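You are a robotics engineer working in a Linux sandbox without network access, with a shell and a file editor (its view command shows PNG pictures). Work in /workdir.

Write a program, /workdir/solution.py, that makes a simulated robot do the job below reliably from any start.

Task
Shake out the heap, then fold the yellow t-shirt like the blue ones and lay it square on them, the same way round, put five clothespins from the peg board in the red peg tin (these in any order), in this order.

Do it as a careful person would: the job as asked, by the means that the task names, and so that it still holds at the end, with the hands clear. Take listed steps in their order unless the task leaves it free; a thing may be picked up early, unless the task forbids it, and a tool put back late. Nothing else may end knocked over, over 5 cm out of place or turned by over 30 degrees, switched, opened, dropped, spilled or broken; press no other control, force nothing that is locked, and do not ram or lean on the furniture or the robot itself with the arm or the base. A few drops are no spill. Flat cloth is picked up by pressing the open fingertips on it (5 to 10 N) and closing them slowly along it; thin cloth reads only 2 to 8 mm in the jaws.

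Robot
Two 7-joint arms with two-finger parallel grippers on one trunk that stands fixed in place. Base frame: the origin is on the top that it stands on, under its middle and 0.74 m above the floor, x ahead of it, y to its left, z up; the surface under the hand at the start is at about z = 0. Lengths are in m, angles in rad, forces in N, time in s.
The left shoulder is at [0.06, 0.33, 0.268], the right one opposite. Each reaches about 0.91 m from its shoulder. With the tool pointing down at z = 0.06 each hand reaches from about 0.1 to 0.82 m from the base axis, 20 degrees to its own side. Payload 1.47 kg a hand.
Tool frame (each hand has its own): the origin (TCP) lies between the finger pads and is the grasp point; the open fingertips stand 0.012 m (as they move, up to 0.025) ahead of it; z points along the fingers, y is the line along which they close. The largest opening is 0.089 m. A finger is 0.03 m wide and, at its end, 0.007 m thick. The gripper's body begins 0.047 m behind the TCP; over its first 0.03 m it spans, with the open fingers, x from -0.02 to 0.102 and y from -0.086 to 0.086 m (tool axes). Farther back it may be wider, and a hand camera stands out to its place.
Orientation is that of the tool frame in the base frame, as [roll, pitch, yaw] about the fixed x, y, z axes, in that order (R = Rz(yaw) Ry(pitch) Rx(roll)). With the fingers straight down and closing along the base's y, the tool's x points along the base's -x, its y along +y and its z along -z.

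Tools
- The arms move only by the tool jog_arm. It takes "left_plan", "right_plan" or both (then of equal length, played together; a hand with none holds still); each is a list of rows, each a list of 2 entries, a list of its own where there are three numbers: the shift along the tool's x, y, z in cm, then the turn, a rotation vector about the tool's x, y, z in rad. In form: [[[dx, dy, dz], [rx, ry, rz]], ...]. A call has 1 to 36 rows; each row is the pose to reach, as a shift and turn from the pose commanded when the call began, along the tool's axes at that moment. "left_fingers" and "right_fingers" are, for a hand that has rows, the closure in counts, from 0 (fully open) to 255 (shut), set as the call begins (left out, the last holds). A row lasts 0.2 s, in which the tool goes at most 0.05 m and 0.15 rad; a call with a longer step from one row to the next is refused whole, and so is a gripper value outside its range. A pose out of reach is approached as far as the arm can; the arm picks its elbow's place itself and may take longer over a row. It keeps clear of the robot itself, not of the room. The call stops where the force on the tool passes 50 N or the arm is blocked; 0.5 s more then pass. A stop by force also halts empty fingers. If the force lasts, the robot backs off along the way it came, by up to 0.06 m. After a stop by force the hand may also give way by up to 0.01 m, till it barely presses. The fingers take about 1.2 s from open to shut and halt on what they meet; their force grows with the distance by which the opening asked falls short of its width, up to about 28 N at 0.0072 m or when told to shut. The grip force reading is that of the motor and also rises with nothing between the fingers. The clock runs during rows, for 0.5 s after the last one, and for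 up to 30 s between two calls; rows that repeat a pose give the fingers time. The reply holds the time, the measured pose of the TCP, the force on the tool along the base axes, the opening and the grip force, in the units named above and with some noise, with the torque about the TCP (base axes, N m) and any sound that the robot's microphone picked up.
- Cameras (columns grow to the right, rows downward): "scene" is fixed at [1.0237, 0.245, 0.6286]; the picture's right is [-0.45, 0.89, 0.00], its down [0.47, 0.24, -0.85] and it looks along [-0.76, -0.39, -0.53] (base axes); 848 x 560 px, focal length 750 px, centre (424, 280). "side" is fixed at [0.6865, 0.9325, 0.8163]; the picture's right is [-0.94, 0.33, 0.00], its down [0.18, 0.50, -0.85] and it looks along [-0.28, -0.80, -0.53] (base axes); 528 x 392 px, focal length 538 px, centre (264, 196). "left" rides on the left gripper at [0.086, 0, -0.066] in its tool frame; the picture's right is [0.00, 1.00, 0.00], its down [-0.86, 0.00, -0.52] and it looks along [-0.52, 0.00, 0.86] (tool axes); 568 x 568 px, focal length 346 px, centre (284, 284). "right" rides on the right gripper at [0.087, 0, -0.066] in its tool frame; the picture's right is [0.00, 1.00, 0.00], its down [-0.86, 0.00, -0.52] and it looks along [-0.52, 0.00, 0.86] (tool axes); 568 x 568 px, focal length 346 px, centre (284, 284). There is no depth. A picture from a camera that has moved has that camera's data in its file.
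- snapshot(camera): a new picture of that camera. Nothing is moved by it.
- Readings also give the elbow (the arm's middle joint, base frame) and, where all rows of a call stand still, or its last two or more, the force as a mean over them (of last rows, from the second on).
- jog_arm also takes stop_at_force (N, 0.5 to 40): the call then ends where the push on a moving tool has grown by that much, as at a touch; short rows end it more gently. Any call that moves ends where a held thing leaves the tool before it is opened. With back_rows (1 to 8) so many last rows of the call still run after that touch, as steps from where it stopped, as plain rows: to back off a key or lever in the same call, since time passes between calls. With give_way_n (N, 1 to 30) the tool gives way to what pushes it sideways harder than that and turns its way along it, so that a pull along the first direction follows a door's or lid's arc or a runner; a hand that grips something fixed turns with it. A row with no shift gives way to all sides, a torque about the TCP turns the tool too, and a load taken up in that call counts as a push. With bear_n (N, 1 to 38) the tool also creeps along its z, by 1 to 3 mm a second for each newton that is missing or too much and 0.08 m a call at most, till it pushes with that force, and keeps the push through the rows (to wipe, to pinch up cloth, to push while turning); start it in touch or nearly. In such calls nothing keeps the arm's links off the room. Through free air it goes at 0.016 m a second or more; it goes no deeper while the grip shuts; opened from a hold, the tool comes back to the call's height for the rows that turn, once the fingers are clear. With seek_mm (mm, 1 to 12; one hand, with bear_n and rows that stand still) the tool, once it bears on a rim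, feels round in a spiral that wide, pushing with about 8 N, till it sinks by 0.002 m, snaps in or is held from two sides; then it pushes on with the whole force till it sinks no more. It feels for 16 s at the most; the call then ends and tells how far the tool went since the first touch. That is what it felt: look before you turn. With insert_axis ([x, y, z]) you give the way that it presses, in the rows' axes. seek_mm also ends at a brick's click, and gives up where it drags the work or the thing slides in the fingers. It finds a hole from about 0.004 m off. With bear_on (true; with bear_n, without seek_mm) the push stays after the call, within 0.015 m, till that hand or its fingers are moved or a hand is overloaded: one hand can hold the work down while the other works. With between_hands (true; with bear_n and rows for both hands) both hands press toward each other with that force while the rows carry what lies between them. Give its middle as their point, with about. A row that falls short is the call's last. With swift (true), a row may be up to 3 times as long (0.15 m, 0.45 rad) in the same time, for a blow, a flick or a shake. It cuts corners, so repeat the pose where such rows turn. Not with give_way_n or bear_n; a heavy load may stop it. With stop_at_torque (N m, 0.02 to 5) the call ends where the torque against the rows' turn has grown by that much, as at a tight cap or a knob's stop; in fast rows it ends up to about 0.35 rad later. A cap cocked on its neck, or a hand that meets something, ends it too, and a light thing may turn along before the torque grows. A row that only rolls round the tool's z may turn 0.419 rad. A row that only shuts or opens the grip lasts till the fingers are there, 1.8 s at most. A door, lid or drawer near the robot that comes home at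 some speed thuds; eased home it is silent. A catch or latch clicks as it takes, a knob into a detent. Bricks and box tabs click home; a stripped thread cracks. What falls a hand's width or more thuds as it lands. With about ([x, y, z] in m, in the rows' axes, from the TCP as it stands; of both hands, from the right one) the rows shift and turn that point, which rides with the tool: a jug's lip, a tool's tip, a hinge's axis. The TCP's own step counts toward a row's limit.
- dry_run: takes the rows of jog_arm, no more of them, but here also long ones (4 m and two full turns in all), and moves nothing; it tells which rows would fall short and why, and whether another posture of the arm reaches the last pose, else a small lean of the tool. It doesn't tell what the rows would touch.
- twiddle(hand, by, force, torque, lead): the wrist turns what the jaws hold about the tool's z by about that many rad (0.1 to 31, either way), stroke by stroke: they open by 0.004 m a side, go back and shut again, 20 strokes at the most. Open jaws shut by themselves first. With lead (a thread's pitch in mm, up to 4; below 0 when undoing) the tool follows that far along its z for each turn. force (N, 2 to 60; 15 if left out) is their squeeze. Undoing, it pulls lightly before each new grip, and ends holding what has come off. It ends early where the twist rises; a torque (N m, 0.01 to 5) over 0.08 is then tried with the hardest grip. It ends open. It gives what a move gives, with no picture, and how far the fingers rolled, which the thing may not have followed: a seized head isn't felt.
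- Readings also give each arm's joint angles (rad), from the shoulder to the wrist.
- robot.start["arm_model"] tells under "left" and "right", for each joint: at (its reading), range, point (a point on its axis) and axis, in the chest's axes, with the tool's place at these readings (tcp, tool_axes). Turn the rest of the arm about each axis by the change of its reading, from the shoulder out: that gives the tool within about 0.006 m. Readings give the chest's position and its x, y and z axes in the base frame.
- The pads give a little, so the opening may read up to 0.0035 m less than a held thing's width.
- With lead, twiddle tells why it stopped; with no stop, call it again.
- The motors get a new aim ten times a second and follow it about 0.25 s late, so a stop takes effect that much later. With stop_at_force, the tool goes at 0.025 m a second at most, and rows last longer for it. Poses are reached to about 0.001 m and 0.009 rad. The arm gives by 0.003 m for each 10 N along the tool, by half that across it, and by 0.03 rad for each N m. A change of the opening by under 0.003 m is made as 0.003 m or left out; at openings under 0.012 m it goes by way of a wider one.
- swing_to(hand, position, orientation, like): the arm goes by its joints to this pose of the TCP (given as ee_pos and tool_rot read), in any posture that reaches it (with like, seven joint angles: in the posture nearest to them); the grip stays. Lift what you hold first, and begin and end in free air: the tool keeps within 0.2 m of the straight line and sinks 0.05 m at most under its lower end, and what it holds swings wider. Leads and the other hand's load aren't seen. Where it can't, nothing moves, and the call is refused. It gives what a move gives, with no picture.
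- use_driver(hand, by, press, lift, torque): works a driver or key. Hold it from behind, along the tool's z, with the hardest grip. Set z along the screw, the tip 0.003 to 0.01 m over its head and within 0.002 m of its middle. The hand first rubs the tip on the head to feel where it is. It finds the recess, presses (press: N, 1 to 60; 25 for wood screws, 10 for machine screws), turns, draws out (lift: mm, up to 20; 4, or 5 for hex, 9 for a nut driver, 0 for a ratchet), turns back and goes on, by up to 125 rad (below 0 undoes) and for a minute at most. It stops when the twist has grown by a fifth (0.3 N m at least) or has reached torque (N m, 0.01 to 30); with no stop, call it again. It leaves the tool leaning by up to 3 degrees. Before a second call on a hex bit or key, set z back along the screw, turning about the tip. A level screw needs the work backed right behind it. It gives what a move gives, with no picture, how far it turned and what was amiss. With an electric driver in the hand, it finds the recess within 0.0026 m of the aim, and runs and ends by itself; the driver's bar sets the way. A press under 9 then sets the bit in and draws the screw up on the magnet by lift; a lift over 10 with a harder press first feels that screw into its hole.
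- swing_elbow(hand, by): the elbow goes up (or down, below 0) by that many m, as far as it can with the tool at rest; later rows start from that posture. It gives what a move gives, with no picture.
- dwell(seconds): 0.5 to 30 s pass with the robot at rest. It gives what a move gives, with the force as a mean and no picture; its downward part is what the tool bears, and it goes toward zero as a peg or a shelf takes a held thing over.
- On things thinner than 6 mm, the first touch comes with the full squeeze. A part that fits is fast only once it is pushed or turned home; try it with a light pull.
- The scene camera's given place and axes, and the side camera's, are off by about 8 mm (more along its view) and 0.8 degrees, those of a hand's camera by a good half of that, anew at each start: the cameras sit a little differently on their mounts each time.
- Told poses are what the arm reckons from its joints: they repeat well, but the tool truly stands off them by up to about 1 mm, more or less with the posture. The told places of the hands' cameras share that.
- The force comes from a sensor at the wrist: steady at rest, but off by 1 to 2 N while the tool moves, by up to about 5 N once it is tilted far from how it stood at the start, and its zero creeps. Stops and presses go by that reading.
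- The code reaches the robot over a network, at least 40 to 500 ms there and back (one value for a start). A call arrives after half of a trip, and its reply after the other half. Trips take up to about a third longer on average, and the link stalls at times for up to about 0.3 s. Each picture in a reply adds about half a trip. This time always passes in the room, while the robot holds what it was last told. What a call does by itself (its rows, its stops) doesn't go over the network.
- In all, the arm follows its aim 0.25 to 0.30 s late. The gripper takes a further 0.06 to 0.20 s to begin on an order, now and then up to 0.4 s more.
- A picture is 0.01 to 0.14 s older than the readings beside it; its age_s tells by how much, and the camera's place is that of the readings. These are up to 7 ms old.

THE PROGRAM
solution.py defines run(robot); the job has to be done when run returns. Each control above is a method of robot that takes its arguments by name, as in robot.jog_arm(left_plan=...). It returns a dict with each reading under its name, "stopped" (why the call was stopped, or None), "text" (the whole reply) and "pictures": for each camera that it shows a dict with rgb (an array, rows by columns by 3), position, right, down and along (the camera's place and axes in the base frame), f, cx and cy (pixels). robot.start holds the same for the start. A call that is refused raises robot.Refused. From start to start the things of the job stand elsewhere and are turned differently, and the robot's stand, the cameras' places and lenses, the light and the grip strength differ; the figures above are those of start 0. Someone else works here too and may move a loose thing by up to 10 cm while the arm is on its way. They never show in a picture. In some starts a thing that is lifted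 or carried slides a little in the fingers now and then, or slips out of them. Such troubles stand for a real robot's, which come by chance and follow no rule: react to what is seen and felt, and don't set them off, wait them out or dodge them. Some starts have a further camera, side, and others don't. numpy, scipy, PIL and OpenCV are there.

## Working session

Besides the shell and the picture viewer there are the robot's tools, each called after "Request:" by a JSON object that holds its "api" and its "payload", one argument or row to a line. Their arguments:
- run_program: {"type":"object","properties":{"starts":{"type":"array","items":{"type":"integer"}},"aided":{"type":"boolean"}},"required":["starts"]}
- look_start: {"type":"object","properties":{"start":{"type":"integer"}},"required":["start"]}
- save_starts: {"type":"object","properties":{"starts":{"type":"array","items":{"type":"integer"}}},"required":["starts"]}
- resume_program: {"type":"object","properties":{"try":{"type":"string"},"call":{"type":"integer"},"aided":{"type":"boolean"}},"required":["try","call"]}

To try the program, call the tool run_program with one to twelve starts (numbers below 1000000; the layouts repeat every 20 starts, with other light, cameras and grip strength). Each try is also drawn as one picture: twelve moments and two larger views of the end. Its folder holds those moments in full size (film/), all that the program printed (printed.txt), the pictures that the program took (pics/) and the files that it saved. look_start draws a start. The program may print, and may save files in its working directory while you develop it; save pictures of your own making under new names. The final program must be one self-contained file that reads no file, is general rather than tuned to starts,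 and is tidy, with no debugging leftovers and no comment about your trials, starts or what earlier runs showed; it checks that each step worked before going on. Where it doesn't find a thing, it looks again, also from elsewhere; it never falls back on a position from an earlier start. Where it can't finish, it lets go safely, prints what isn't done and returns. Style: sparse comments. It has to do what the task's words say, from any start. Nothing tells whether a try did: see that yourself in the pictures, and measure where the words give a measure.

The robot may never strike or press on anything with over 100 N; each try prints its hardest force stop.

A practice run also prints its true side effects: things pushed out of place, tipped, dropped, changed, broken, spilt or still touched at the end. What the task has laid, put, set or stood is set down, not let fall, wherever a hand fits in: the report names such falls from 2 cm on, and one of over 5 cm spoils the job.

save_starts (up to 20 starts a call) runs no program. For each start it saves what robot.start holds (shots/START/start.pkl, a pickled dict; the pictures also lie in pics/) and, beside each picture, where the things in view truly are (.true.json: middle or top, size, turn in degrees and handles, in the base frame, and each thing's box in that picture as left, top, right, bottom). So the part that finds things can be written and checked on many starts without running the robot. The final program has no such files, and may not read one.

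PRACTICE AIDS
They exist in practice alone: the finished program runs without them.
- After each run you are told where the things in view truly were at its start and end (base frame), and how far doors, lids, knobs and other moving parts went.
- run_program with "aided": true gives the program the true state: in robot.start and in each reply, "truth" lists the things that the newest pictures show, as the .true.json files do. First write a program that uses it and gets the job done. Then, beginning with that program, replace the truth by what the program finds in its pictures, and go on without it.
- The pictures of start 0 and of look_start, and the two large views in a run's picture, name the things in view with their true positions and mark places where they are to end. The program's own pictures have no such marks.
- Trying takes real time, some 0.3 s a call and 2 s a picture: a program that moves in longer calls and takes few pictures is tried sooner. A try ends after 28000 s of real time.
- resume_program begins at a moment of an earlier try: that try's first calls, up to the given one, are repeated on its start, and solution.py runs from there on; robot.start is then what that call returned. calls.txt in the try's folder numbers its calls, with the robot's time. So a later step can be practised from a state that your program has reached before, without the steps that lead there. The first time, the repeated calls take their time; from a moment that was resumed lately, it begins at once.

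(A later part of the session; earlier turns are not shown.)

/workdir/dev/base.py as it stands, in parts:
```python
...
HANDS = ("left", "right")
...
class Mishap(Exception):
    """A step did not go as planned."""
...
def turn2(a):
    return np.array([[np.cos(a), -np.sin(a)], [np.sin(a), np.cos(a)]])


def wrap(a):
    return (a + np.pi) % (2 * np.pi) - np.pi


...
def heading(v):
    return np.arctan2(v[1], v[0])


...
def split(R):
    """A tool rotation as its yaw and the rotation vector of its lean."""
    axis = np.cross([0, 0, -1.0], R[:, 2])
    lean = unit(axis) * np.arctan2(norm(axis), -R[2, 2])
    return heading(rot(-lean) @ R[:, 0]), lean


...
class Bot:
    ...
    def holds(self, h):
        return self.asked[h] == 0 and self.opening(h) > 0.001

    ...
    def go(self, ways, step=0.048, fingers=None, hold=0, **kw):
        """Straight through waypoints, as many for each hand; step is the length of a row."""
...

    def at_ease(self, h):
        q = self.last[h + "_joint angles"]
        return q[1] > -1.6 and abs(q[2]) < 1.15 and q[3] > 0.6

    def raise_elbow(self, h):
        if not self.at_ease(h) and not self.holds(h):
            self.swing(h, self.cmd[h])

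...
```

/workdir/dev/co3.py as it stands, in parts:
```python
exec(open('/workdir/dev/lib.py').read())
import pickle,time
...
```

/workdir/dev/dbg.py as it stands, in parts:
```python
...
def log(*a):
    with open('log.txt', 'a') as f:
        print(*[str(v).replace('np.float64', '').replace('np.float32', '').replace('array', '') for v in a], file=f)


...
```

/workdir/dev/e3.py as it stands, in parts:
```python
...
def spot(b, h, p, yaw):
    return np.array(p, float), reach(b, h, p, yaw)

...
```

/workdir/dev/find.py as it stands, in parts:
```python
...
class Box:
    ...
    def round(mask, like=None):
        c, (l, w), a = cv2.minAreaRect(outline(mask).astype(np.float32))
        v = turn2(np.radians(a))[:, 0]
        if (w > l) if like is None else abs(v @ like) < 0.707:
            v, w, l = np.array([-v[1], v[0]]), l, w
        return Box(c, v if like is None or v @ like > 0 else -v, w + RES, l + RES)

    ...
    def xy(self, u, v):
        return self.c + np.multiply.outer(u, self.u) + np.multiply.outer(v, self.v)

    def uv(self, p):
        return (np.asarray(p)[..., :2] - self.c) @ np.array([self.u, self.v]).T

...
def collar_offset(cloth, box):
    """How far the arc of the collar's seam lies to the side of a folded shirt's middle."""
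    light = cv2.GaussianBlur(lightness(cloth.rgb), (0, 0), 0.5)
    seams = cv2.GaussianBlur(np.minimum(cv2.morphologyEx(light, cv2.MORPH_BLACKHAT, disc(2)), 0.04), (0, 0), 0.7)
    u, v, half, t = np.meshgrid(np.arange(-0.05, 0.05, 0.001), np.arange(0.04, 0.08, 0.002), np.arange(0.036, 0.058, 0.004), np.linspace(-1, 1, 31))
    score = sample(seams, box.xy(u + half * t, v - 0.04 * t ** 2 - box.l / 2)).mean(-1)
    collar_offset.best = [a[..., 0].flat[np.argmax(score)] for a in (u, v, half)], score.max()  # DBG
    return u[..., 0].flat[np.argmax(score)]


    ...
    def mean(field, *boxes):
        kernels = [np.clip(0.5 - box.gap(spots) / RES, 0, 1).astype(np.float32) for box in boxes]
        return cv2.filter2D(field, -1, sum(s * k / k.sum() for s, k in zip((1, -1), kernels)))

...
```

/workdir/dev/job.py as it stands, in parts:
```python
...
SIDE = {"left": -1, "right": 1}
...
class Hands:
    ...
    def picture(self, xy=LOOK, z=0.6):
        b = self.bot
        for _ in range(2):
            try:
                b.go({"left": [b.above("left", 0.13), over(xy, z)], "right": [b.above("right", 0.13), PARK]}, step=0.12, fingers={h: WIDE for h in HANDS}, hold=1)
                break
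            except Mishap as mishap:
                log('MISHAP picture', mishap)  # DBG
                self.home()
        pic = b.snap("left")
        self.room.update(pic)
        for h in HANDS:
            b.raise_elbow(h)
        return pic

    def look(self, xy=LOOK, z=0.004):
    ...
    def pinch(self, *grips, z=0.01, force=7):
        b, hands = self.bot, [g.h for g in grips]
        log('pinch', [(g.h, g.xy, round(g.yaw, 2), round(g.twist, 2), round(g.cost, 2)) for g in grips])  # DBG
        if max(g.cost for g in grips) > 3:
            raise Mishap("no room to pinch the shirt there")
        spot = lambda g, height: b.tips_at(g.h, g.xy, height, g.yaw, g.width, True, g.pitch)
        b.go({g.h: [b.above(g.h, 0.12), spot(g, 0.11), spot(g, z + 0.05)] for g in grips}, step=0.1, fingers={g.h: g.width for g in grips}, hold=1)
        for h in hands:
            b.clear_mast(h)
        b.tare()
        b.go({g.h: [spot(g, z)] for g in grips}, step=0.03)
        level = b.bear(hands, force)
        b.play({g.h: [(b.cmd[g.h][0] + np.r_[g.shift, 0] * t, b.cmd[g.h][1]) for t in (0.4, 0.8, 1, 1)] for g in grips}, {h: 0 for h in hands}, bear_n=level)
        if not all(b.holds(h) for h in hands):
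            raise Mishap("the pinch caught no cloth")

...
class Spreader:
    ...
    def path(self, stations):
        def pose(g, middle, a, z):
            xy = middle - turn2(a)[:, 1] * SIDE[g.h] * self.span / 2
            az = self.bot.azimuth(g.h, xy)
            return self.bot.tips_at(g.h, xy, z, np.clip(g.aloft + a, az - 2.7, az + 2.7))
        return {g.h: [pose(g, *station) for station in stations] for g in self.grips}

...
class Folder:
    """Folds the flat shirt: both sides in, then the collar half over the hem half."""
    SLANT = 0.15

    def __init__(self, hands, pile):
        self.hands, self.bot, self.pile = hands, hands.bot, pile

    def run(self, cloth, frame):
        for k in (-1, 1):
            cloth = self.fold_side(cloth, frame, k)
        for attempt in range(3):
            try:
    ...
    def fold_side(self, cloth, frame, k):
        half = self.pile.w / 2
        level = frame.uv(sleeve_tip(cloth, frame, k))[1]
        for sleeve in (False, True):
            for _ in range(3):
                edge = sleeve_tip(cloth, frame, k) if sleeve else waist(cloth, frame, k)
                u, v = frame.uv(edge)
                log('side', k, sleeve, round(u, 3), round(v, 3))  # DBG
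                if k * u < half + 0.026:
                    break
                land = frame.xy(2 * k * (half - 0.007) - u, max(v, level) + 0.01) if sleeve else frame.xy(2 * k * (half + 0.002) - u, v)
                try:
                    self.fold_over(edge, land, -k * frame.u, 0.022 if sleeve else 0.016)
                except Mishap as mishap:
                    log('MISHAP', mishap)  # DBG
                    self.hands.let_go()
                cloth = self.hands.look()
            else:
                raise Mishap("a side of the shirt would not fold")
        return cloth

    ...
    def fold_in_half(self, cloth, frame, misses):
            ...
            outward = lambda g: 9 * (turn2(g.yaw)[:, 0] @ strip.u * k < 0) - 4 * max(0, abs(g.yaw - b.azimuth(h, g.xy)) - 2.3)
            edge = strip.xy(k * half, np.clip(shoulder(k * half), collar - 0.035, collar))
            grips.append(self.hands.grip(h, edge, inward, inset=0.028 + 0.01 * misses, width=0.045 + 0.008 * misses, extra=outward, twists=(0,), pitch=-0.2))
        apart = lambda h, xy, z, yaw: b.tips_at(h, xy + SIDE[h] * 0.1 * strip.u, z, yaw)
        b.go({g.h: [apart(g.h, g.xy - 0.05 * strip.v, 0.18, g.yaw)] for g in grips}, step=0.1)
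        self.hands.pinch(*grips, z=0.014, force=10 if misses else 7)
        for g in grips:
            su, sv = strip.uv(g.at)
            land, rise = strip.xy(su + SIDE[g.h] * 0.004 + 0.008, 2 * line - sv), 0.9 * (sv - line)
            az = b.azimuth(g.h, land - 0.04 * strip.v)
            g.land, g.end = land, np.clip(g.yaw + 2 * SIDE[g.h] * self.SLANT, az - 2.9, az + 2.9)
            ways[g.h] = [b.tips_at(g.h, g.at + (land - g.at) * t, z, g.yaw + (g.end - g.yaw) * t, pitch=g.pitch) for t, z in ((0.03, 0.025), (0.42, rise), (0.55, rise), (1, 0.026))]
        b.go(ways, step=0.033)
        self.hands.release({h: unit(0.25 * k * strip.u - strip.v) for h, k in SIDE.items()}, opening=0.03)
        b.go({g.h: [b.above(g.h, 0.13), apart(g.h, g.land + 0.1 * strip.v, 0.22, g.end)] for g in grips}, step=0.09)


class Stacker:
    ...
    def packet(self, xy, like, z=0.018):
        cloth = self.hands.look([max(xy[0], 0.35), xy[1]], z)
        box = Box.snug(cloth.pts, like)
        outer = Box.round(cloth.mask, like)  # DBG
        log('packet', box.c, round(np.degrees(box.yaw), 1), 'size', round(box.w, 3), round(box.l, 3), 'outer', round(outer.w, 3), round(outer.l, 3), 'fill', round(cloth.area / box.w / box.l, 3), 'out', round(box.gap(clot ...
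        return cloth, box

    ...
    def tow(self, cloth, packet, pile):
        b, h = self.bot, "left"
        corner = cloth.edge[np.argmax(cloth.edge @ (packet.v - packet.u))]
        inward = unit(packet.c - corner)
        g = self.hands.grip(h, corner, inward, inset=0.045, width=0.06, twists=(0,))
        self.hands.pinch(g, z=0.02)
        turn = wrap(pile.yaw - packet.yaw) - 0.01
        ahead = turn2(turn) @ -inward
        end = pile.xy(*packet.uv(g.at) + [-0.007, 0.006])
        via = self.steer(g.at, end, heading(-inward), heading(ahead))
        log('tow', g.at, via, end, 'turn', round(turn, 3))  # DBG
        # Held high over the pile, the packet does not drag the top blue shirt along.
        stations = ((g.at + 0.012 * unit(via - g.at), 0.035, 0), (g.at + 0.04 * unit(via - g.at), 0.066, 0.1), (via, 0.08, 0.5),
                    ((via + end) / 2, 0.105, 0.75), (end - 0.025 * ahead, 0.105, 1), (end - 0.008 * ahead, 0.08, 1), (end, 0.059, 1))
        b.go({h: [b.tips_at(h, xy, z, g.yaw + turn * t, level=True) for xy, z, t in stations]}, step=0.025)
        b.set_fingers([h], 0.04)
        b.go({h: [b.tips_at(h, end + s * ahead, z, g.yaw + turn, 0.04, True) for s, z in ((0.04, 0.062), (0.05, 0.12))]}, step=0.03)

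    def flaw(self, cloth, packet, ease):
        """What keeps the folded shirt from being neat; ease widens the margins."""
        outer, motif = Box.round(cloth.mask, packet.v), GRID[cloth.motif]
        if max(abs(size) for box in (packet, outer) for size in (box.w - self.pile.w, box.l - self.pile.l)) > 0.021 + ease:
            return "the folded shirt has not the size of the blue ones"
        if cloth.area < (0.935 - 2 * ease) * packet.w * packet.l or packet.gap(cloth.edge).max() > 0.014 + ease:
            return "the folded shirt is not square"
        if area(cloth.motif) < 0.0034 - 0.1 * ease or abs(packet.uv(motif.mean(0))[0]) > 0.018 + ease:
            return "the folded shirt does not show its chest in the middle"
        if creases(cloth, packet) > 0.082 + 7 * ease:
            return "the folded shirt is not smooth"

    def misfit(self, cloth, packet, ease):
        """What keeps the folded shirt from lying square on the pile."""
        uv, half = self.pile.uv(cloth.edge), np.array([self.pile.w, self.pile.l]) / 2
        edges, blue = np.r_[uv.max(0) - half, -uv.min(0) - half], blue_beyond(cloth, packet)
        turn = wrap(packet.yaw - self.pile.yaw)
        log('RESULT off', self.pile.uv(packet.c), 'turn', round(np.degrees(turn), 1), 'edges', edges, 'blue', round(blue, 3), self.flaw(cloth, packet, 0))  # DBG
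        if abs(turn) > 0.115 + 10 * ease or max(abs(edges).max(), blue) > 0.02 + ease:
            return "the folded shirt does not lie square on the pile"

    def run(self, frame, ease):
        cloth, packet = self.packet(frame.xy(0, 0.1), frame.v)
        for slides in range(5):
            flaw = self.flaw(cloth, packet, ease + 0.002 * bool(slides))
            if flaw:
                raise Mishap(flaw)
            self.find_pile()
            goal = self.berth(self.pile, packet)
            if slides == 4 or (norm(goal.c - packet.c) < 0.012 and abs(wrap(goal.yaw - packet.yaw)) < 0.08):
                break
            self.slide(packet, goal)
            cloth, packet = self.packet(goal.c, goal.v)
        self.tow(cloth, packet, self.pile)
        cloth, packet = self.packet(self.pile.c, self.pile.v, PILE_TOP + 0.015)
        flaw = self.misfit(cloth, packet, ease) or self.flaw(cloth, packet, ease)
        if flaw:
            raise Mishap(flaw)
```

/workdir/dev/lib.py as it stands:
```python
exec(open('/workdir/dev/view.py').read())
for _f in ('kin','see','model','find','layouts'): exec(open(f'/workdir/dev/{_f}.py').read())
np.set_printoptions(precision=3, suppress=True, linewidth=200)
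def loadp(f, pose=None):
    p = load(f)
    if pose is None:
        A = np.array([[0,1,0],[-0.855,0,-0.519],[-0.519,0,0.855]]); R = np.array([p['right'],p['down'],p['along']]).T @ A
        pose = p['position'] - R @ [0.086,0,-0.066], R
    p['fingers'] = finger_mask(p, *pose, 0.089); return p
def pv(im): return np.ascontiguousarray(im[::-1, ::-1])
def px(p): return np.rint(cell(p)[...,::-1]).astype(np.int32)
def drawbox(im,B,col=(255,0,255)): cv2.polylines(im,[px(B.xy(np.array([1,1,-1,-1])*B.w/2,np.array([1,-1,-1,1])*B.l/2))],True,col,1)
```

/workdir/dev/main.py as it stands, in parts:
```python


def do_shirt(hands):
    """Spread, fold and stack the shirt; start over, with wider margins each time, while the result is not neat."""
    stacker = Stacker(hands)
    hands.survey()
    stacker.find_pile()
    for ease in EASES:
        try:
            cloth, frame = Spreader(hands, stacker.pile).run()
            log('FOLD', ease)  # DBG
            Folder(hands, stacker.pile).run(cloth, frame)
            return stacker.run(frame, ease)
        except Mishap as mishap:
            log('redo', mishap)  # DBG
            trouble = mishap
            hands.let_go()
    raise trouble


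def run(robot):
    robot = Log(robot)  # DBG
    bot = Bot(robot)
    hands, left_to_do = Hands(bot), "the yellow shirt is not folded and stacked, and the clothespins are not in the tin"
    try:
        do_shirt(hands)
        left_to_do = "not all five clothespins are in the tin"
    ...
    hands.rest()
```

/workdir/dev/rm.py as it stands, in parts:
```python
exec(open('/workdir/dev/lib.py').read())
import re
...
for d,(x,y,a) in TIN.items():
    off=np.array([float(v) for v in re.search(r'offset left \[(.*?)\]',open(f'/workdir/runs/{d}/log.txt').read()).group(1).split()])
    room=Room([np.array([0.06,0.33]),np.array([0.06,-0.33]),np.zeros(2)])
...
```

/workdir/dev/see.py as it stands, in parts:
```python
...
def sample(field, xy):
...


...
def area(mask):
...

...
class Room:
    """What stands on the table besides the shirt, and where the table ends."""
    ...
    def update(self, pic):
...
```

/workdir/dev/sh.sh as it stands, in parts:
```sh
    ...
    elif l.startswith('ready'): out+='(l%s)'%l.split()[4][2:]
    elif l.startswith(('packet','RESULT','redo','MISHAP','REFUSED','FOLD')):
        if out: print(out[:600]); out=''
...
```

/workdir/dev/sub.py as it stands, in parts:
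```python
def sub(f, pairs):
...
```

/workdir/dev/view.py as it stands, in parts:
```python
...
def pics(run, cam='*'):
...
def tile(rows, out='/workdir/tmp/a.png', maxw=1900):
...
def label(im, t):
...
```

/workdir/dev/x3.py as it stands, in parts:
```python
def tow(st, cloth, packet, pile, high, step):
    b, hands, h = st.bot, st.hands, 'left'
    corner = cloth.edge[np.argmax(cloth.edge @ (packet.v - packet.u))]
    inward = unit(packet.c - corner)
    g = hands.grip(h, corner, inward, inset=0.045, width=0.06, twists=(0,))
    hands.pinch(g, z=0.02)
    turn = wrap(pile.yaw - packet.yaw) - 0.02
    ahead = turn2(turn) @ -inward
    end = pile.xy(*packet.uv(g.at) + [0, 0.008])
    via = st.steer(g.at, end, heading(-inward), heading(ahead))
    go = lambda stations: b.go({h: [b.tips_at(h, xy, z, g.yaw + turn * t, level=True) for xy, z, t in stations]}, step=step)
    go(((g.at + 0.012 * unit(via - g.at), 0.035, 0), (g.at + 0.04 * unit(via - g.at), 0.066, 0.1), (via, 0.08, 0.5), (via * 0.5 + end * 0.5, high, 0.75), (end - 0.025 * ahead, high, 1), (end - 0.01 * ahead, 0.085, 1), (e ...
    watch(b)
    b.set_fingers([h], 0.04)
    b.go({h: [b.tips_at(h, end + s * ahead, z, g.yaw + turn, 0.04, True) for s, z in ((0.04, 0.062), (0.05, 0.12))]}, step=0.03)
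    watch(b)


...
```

View /workdir/tmp/a.png

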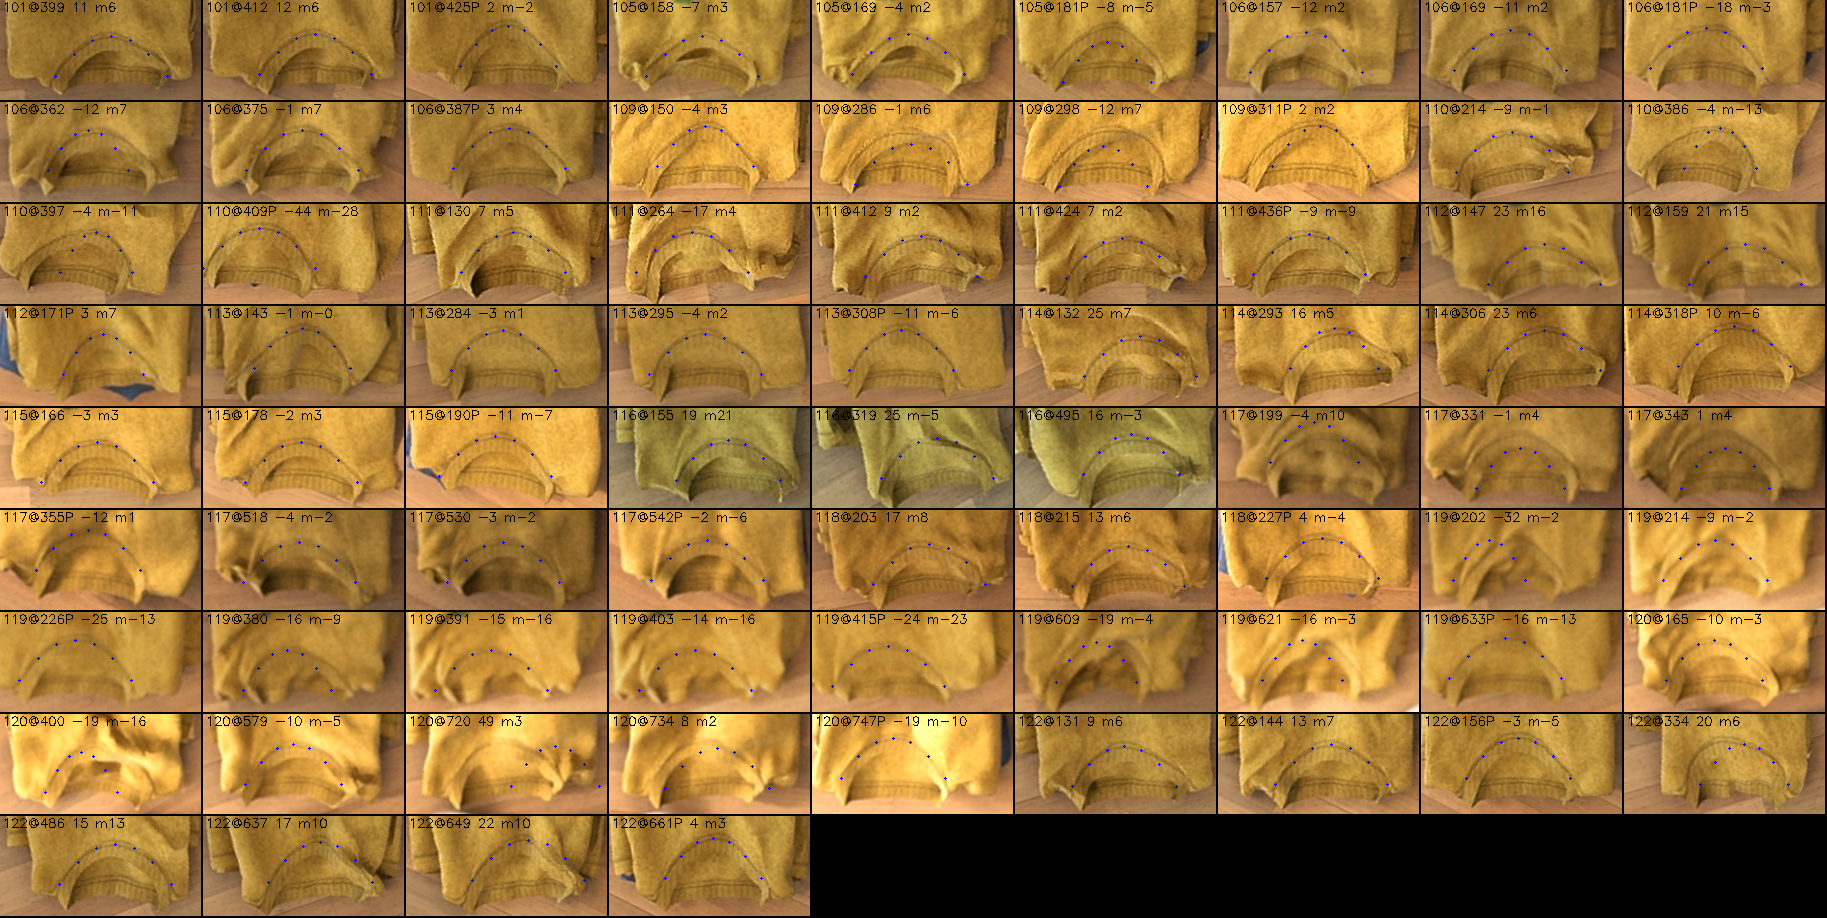

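```bash
cd /workdir/dev; cat > /tmp/ed.py <<'EOF'
import sys; sys.path.insert(0,'/workdir/dev')
from sub import sub
sub('find.py', [('''    collar_offset.best = [a[..., 0].flat[np.argmax(score)] for a in (u, v, half)], score.max()  # DBG
''', '')])
sub('base.py', [('''    def at_ease(self, h):
        q = self.last[h + "_joint angles"]
        return q[1] > -1.6 and abs(q[2]) < 1.15 and q[3] > 0.6

    def raise_elbow(self, h):
        if not self.at_ease(h) and not self.holds(h):
''', '''    def at_ease(self, h, roll=1.15):
        q = self.last[h + "_joint angles"]
        return q[1] > -1.6 and abs(q[2]) < roll and q[3] > 0.6

    def raise_elbow(self, h, roll=1.15):
        if not self.at_ease(h, roll) and not self.holds(h):
''')])
sub('job.py', [
('''        for h in HANDS:
            b.raise_elbow(h)
        return pic
''', '''        b.raise_elbow("left")
        b.raise_elbow("right", 0.85)
        return pic
'''),
('''        b.go({g.h: [spot(g, z)] for g in grips}, step=0.03)
''', '''        crowded = min(sample(self.room.to_thing, g.xy) for g in grips) < 0.07
        b.go({g.h: [spot(g, z)] for g in grips}, **(dict(step=0.005, stop_at_force=5) if crowded else dict(step=0.03)))
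        if any(b.cmd[g.h][0][2] > spot(g, z + 0.018)[0][2] for g in grips):
            raise Mishap("a finger met something beside the shirt")
'''),
("2 * k * (half + 0.002) - u", "2 * k * (half - 0.003) - u"),
('''            land, rise = strip.xy(su + SIDE[g.h] * 0.004 + 0.008, 2 * line - sv), 0.9 * (sv - line)
''', '''            land, rise = strip.xy(su + SIDE[g.h] * 0.004 + self.SKEW, 2 * line - sv), 0.9 * (sv - line)
'''),
('''    SLANT = 0.15
''', '''    # The collar half is laid a little askew, since drawing the shirt onto the pile shifts it back.
    SLANT, SKEW = 0.15, 0.013
'''),
("packet.yaw) - 0.01", "packet.yaw) - 0.02"),
('''        if area(cloth.motif) < 0.0034 - 0.1 * ease or abs(packet.uv(motif.mean(0))[0]) > 0.018 + ease:
''', '''        if area(cloth.motif) < 0.0034 - 0.1 * ease or abs(packet.uv(motif.mean(0))[0] - skew) > 0.016 + ease:
'''),
('def flaw(self, cloth, packet, ease):', 'def flaw(self, cloth, packet, ease, skew=0.0):'),
('''        turn = wrap(packet.yaw - self.pile.yaw)
''', '''        turn, collar = wrap(packet.yaw - self.pile.yaw), collar_offset(cloth, packet)
        log('COLLAR', round(collar, 3), self.pile.uv(packet.xy(collar, -packet.l / 2)))  # DBG
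'''),
('''            return "the folded shirt does not lie square on the pile"
''', '''            return "the folded shirt does not lie square on the pile"
        if max(abs(collar) + 0.005, abs(self.pile.uv(packet.xy(collar, -packet.l / 2))[0])) > 0.025 + ease:
            return "the collar does not lie in the middle"
'''),
("self.flaw(cloth, packet, ease + 0.002 * bool(slides))", "self.flaw(cloth, packet, ease + 0.006 + 0.002 * bool(slides), skew=0.01)"),
])
EOF
python3 /tmp/ed.py; ./mk.sh main.py; sed -i "s/'packet','RESULT'/'packet','COLLAR','RESULT'/" sh.sh; cat fake.py; sed -i 's/p\[.position.\]-np.r_\[turn2(heading(p\[.right.\]))@off,0\]/p["position"]-np.r_[turn2(heading(p["right"])+np.pi\/2)@off,0]/' rm.py; python3 rm.py
```

```text
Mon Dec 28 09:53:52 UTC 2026
# stand-in for the robot, to catch slips in the code before a slow run
import sys, pickle, glob, os
os.chdir('/workdir/tmp')
exec(open('/workdir/solution.py').read())
exec(open('/workdir/dev/view.py').read().replace("exec(open('/workdir/dev/base.py').read())",""))
class Fake:
    class Refused(Exception): pass
    def __init__(s, seq):
        s.start = pickle.load(open('/workdir/shots/12/start.pkl', 'rb')); s.r = dict(s.start); s.seq = seq; s.t = 0
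    def set(s, h, p, R):
        s.r[h + '_ee_pos'] = p.round(4).tolist(); s.r[h + '_tool_rot'] = Rot.from_matrix(R).as_euler('xyz').tolist(); s.r[h + '_joint angles'] = [0, 0, 0, 1.5, 0, 1, 0]
    def jog_arm(s, **kw):
        s.r = dict(s.r)
        for h in HANDS:
            if h + '_plan' not in kw: continue
            p0, R0 = np.array(s.r[h + '_ee_pos']), Rot.from_euler('xyz', s.r[h + '_tool_rot']).as_matrix(); pp, RR = p0, R0
            k = 3 if kw.get('swift') else 1
            assert 1 <= len(kw[h + '_plan']) <= 36
            for d, r in kw[h + '_plan']:
                p, R = p0 + R0 @ np.array(d) / 100, R0 @ rot(r)
                assert np.linalg.norm(p - pp) <= 0.05 * k + 1e-6 and Rot.from_matrix(RR.T @ R).magnitude() <= 0.15 * k + 1e-6, (h, np.linalg.norm(p - pp), Rot.from_matrix(RR.T @ R).magnitude())
                s.set(h, p, R); pp, RR = p, R
            if h + '_fingers' in kw: s.r[h + '_opening'] = max(0.004, 0.0888 * (1 - kw[h + '_fingers'] / 255))
            s.r[h + '_wrist_force'] = [0, 0, kw.get('bear_n', 0)]
        return s.r
    def swing_to(s, hand, position, orientation, like):
        s.r = dict(s.r); s.set(hand, np.array(position), Rot.from_euler('xyz', orientation).as_matrix()); return s.r
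    def dwell(s, seconds): return s.r
    def snapshot(s, camera):
        return {'text': 'taken', 'pictures': {camera: load(s.seq.pop(0) if len(s.seq) > 1 else s.seq[0]) if camera in HANDS else None}}
if __name__ == '__main__':
    import re
    d = '/workdir/runs/' + sys.argv[1]; fs = sorted(glob.glob(d + '/pics/*_left.png'))[1:]
    ns = [int(m.group(1)) for m in map(re.compile(r'\[(\d+)\] snapshot.*camera=left').match, open(d + '/log.txt')) if m]
    seq = []
    for a in sys.argv[2:]:
        lo, hi = (a + '-' + a).split('-')[:2]
        seq += [f for f, n in zip(fs, ns) if int(lo) <= n <= int(hi)]
    open('log.txt', 'w').close()
    run(Fake(seq))
031_start120 [ 0. -0.] [ 0.006 -0.01  -0.002 -0.011]
031_start117 [ 0.006 -0.006] [-0.009 -0.002 -0.004 -0.012]
031_start118 [ 0.001 -0.002] [-0.004 -0.004 -0.004 -0.024]
031_start119 [ 0.    -0.004] [ 0.003 -0.009 -0.002 -0.012]
031_start122 [0. 0.] [-0.007  0.002 -0.002 -0.014]
```

View /workdir/tmp/a.png

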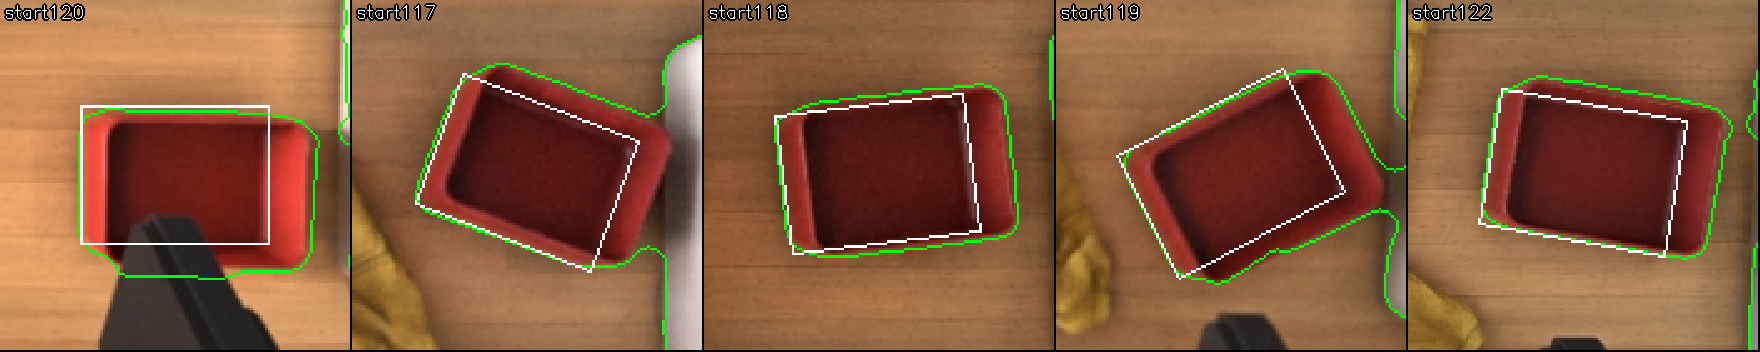

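```bash
cd /workdir/dev; cat > rm3.py <<'EOF'
exec(open('/workdir/dev/lib.py').read())
import re
ims=[]
for d in ('031_start120','031_start117','031_start119','031_start122','029_start116','028_start109'):
    off=np.array([float(v) for v in re.search(r'offset left \[(.*?)\]',open(f'/workdir/runs/{d}/log.txt').read()).group(1).split()])
    room=Room([np.array([0.06,0.33]),np.array([0.06,-0.33]),np.zeros(2)])
    fs=pics(d,'left'); acc=0
    for f in fs[:1]+fs[2:]:
        p=loadp(f); p['position']=p['position']-np.r_[turn2(heading(p['right'])+np.pi/2)@off,0]
        room.update(p); acc=acc+(room.to_thing<=0)
    im=(np.sqrt(acc/acc.max())*255).astype(np.uint8)[...,None].repeat(3,2); im[...,2]=np.maximum(im[...,2],120*(room.to_edge<0))
    ims.append(label(pv(im),d))
tile([ims[:3],ims[3:]])
EOF
python3 rm3.py; timeout 500 python3 fake.py 031_start118 1-13 152-227 2>&1 | tail -5; grep -E "^(packet|COLLAR|RESULT|redo|MISHAP|FOLD|tow)" ../tmp/log.txt | cut -c1-170 | head -20
```

```text
Not done: the yellow shirt is not folded and stacked, and the clothespins are not in the tin (the shirt could not be spread out).
MISHAP the shirt slipped
MISHAP the shirt slipped
redo the shirt could not be spread out
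redo the shirt could not be spread out
redo the shirt could not be spread out
redo the shirt could not be spread out
redo the shirt could not be spread out
redo the shirt could not be spread out
redo the shirt could not be spread out
redo the shirt could not be spread out
redo the shirt could not be spread out
```

View /workdir/tmp/a.png

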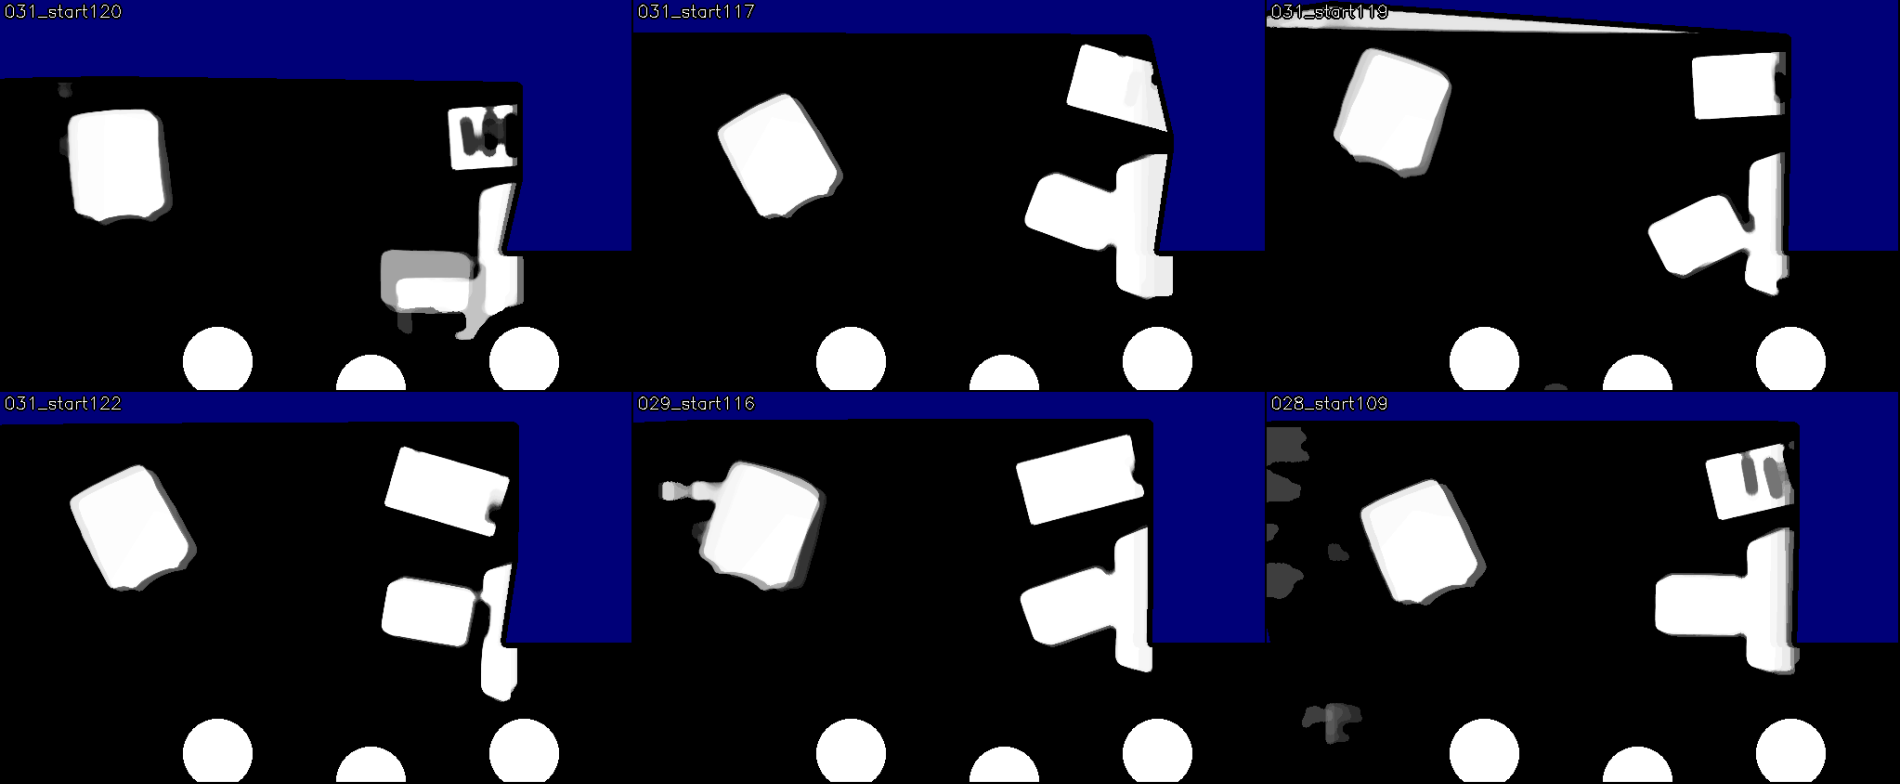

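```bash
cd /workdir/dev; timeout 500 python3 fake.py 031_start118 1-12 141-227 2>&1 | tail -5; grep -E "^(STATE|packet|COLLAR|RESULT|redo|MISHAP|FOLD|tow)" ../tmp/log.txt | cut -c1-170 | head -14
```

```text
    r = gufunc(a, b, signature=signature)
    raise LinAlgError("Singular matrix")
numpy.linalg.LinAlgError: Singular matrix
STATE None flat True score 0.93 area 0.138 hem (([0.246, 0.076]), ([0.322, 0.378])) corners [None, None, ([0.322, 0.378]), ([0.246, 0.076])] len 0.501 up False 
STATE stretch flat True score 0.93 area 0.134 hem (([0.258, 0.08 ]), ([0.334, 0.372])) corners [None, ([ 0.534, -0.06 ]), ([0.334, 0.372]), ([0.258, 0.08 ])] len 0.491 up
FOLD 0
packet [0.329 0.215] -10.2 size 0.194 0.215 outer 0.201 0.228 fill 0.939 out 0.011 motif 0.0043 [0.008 0.044] creases 0.042 
packet [0.252 0.337] 1.0 size 0.196 0.214 outer 0.202 0.228 fill 0.943 out 0.012 motif 0.0042 [0.006 0.043] creases 0.079 
tow [0.32  0.403] [0.419 0.499] [0.569 0.631] turn -0.037
packet [0.498 0.549] 3.5 size 0.195 0.215 outer 0.206 0.228 fill 0.95 out 0.01 motif 0.0043 [-0.004  0.049] creases 0.072 
COLLAR 0.003 [ 0.019 -0.103]
RESULT off [0.01  0.004] turn 3.5 edges [ 0.017 -0.005  0.002  0.002] blue 0.0 None
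```

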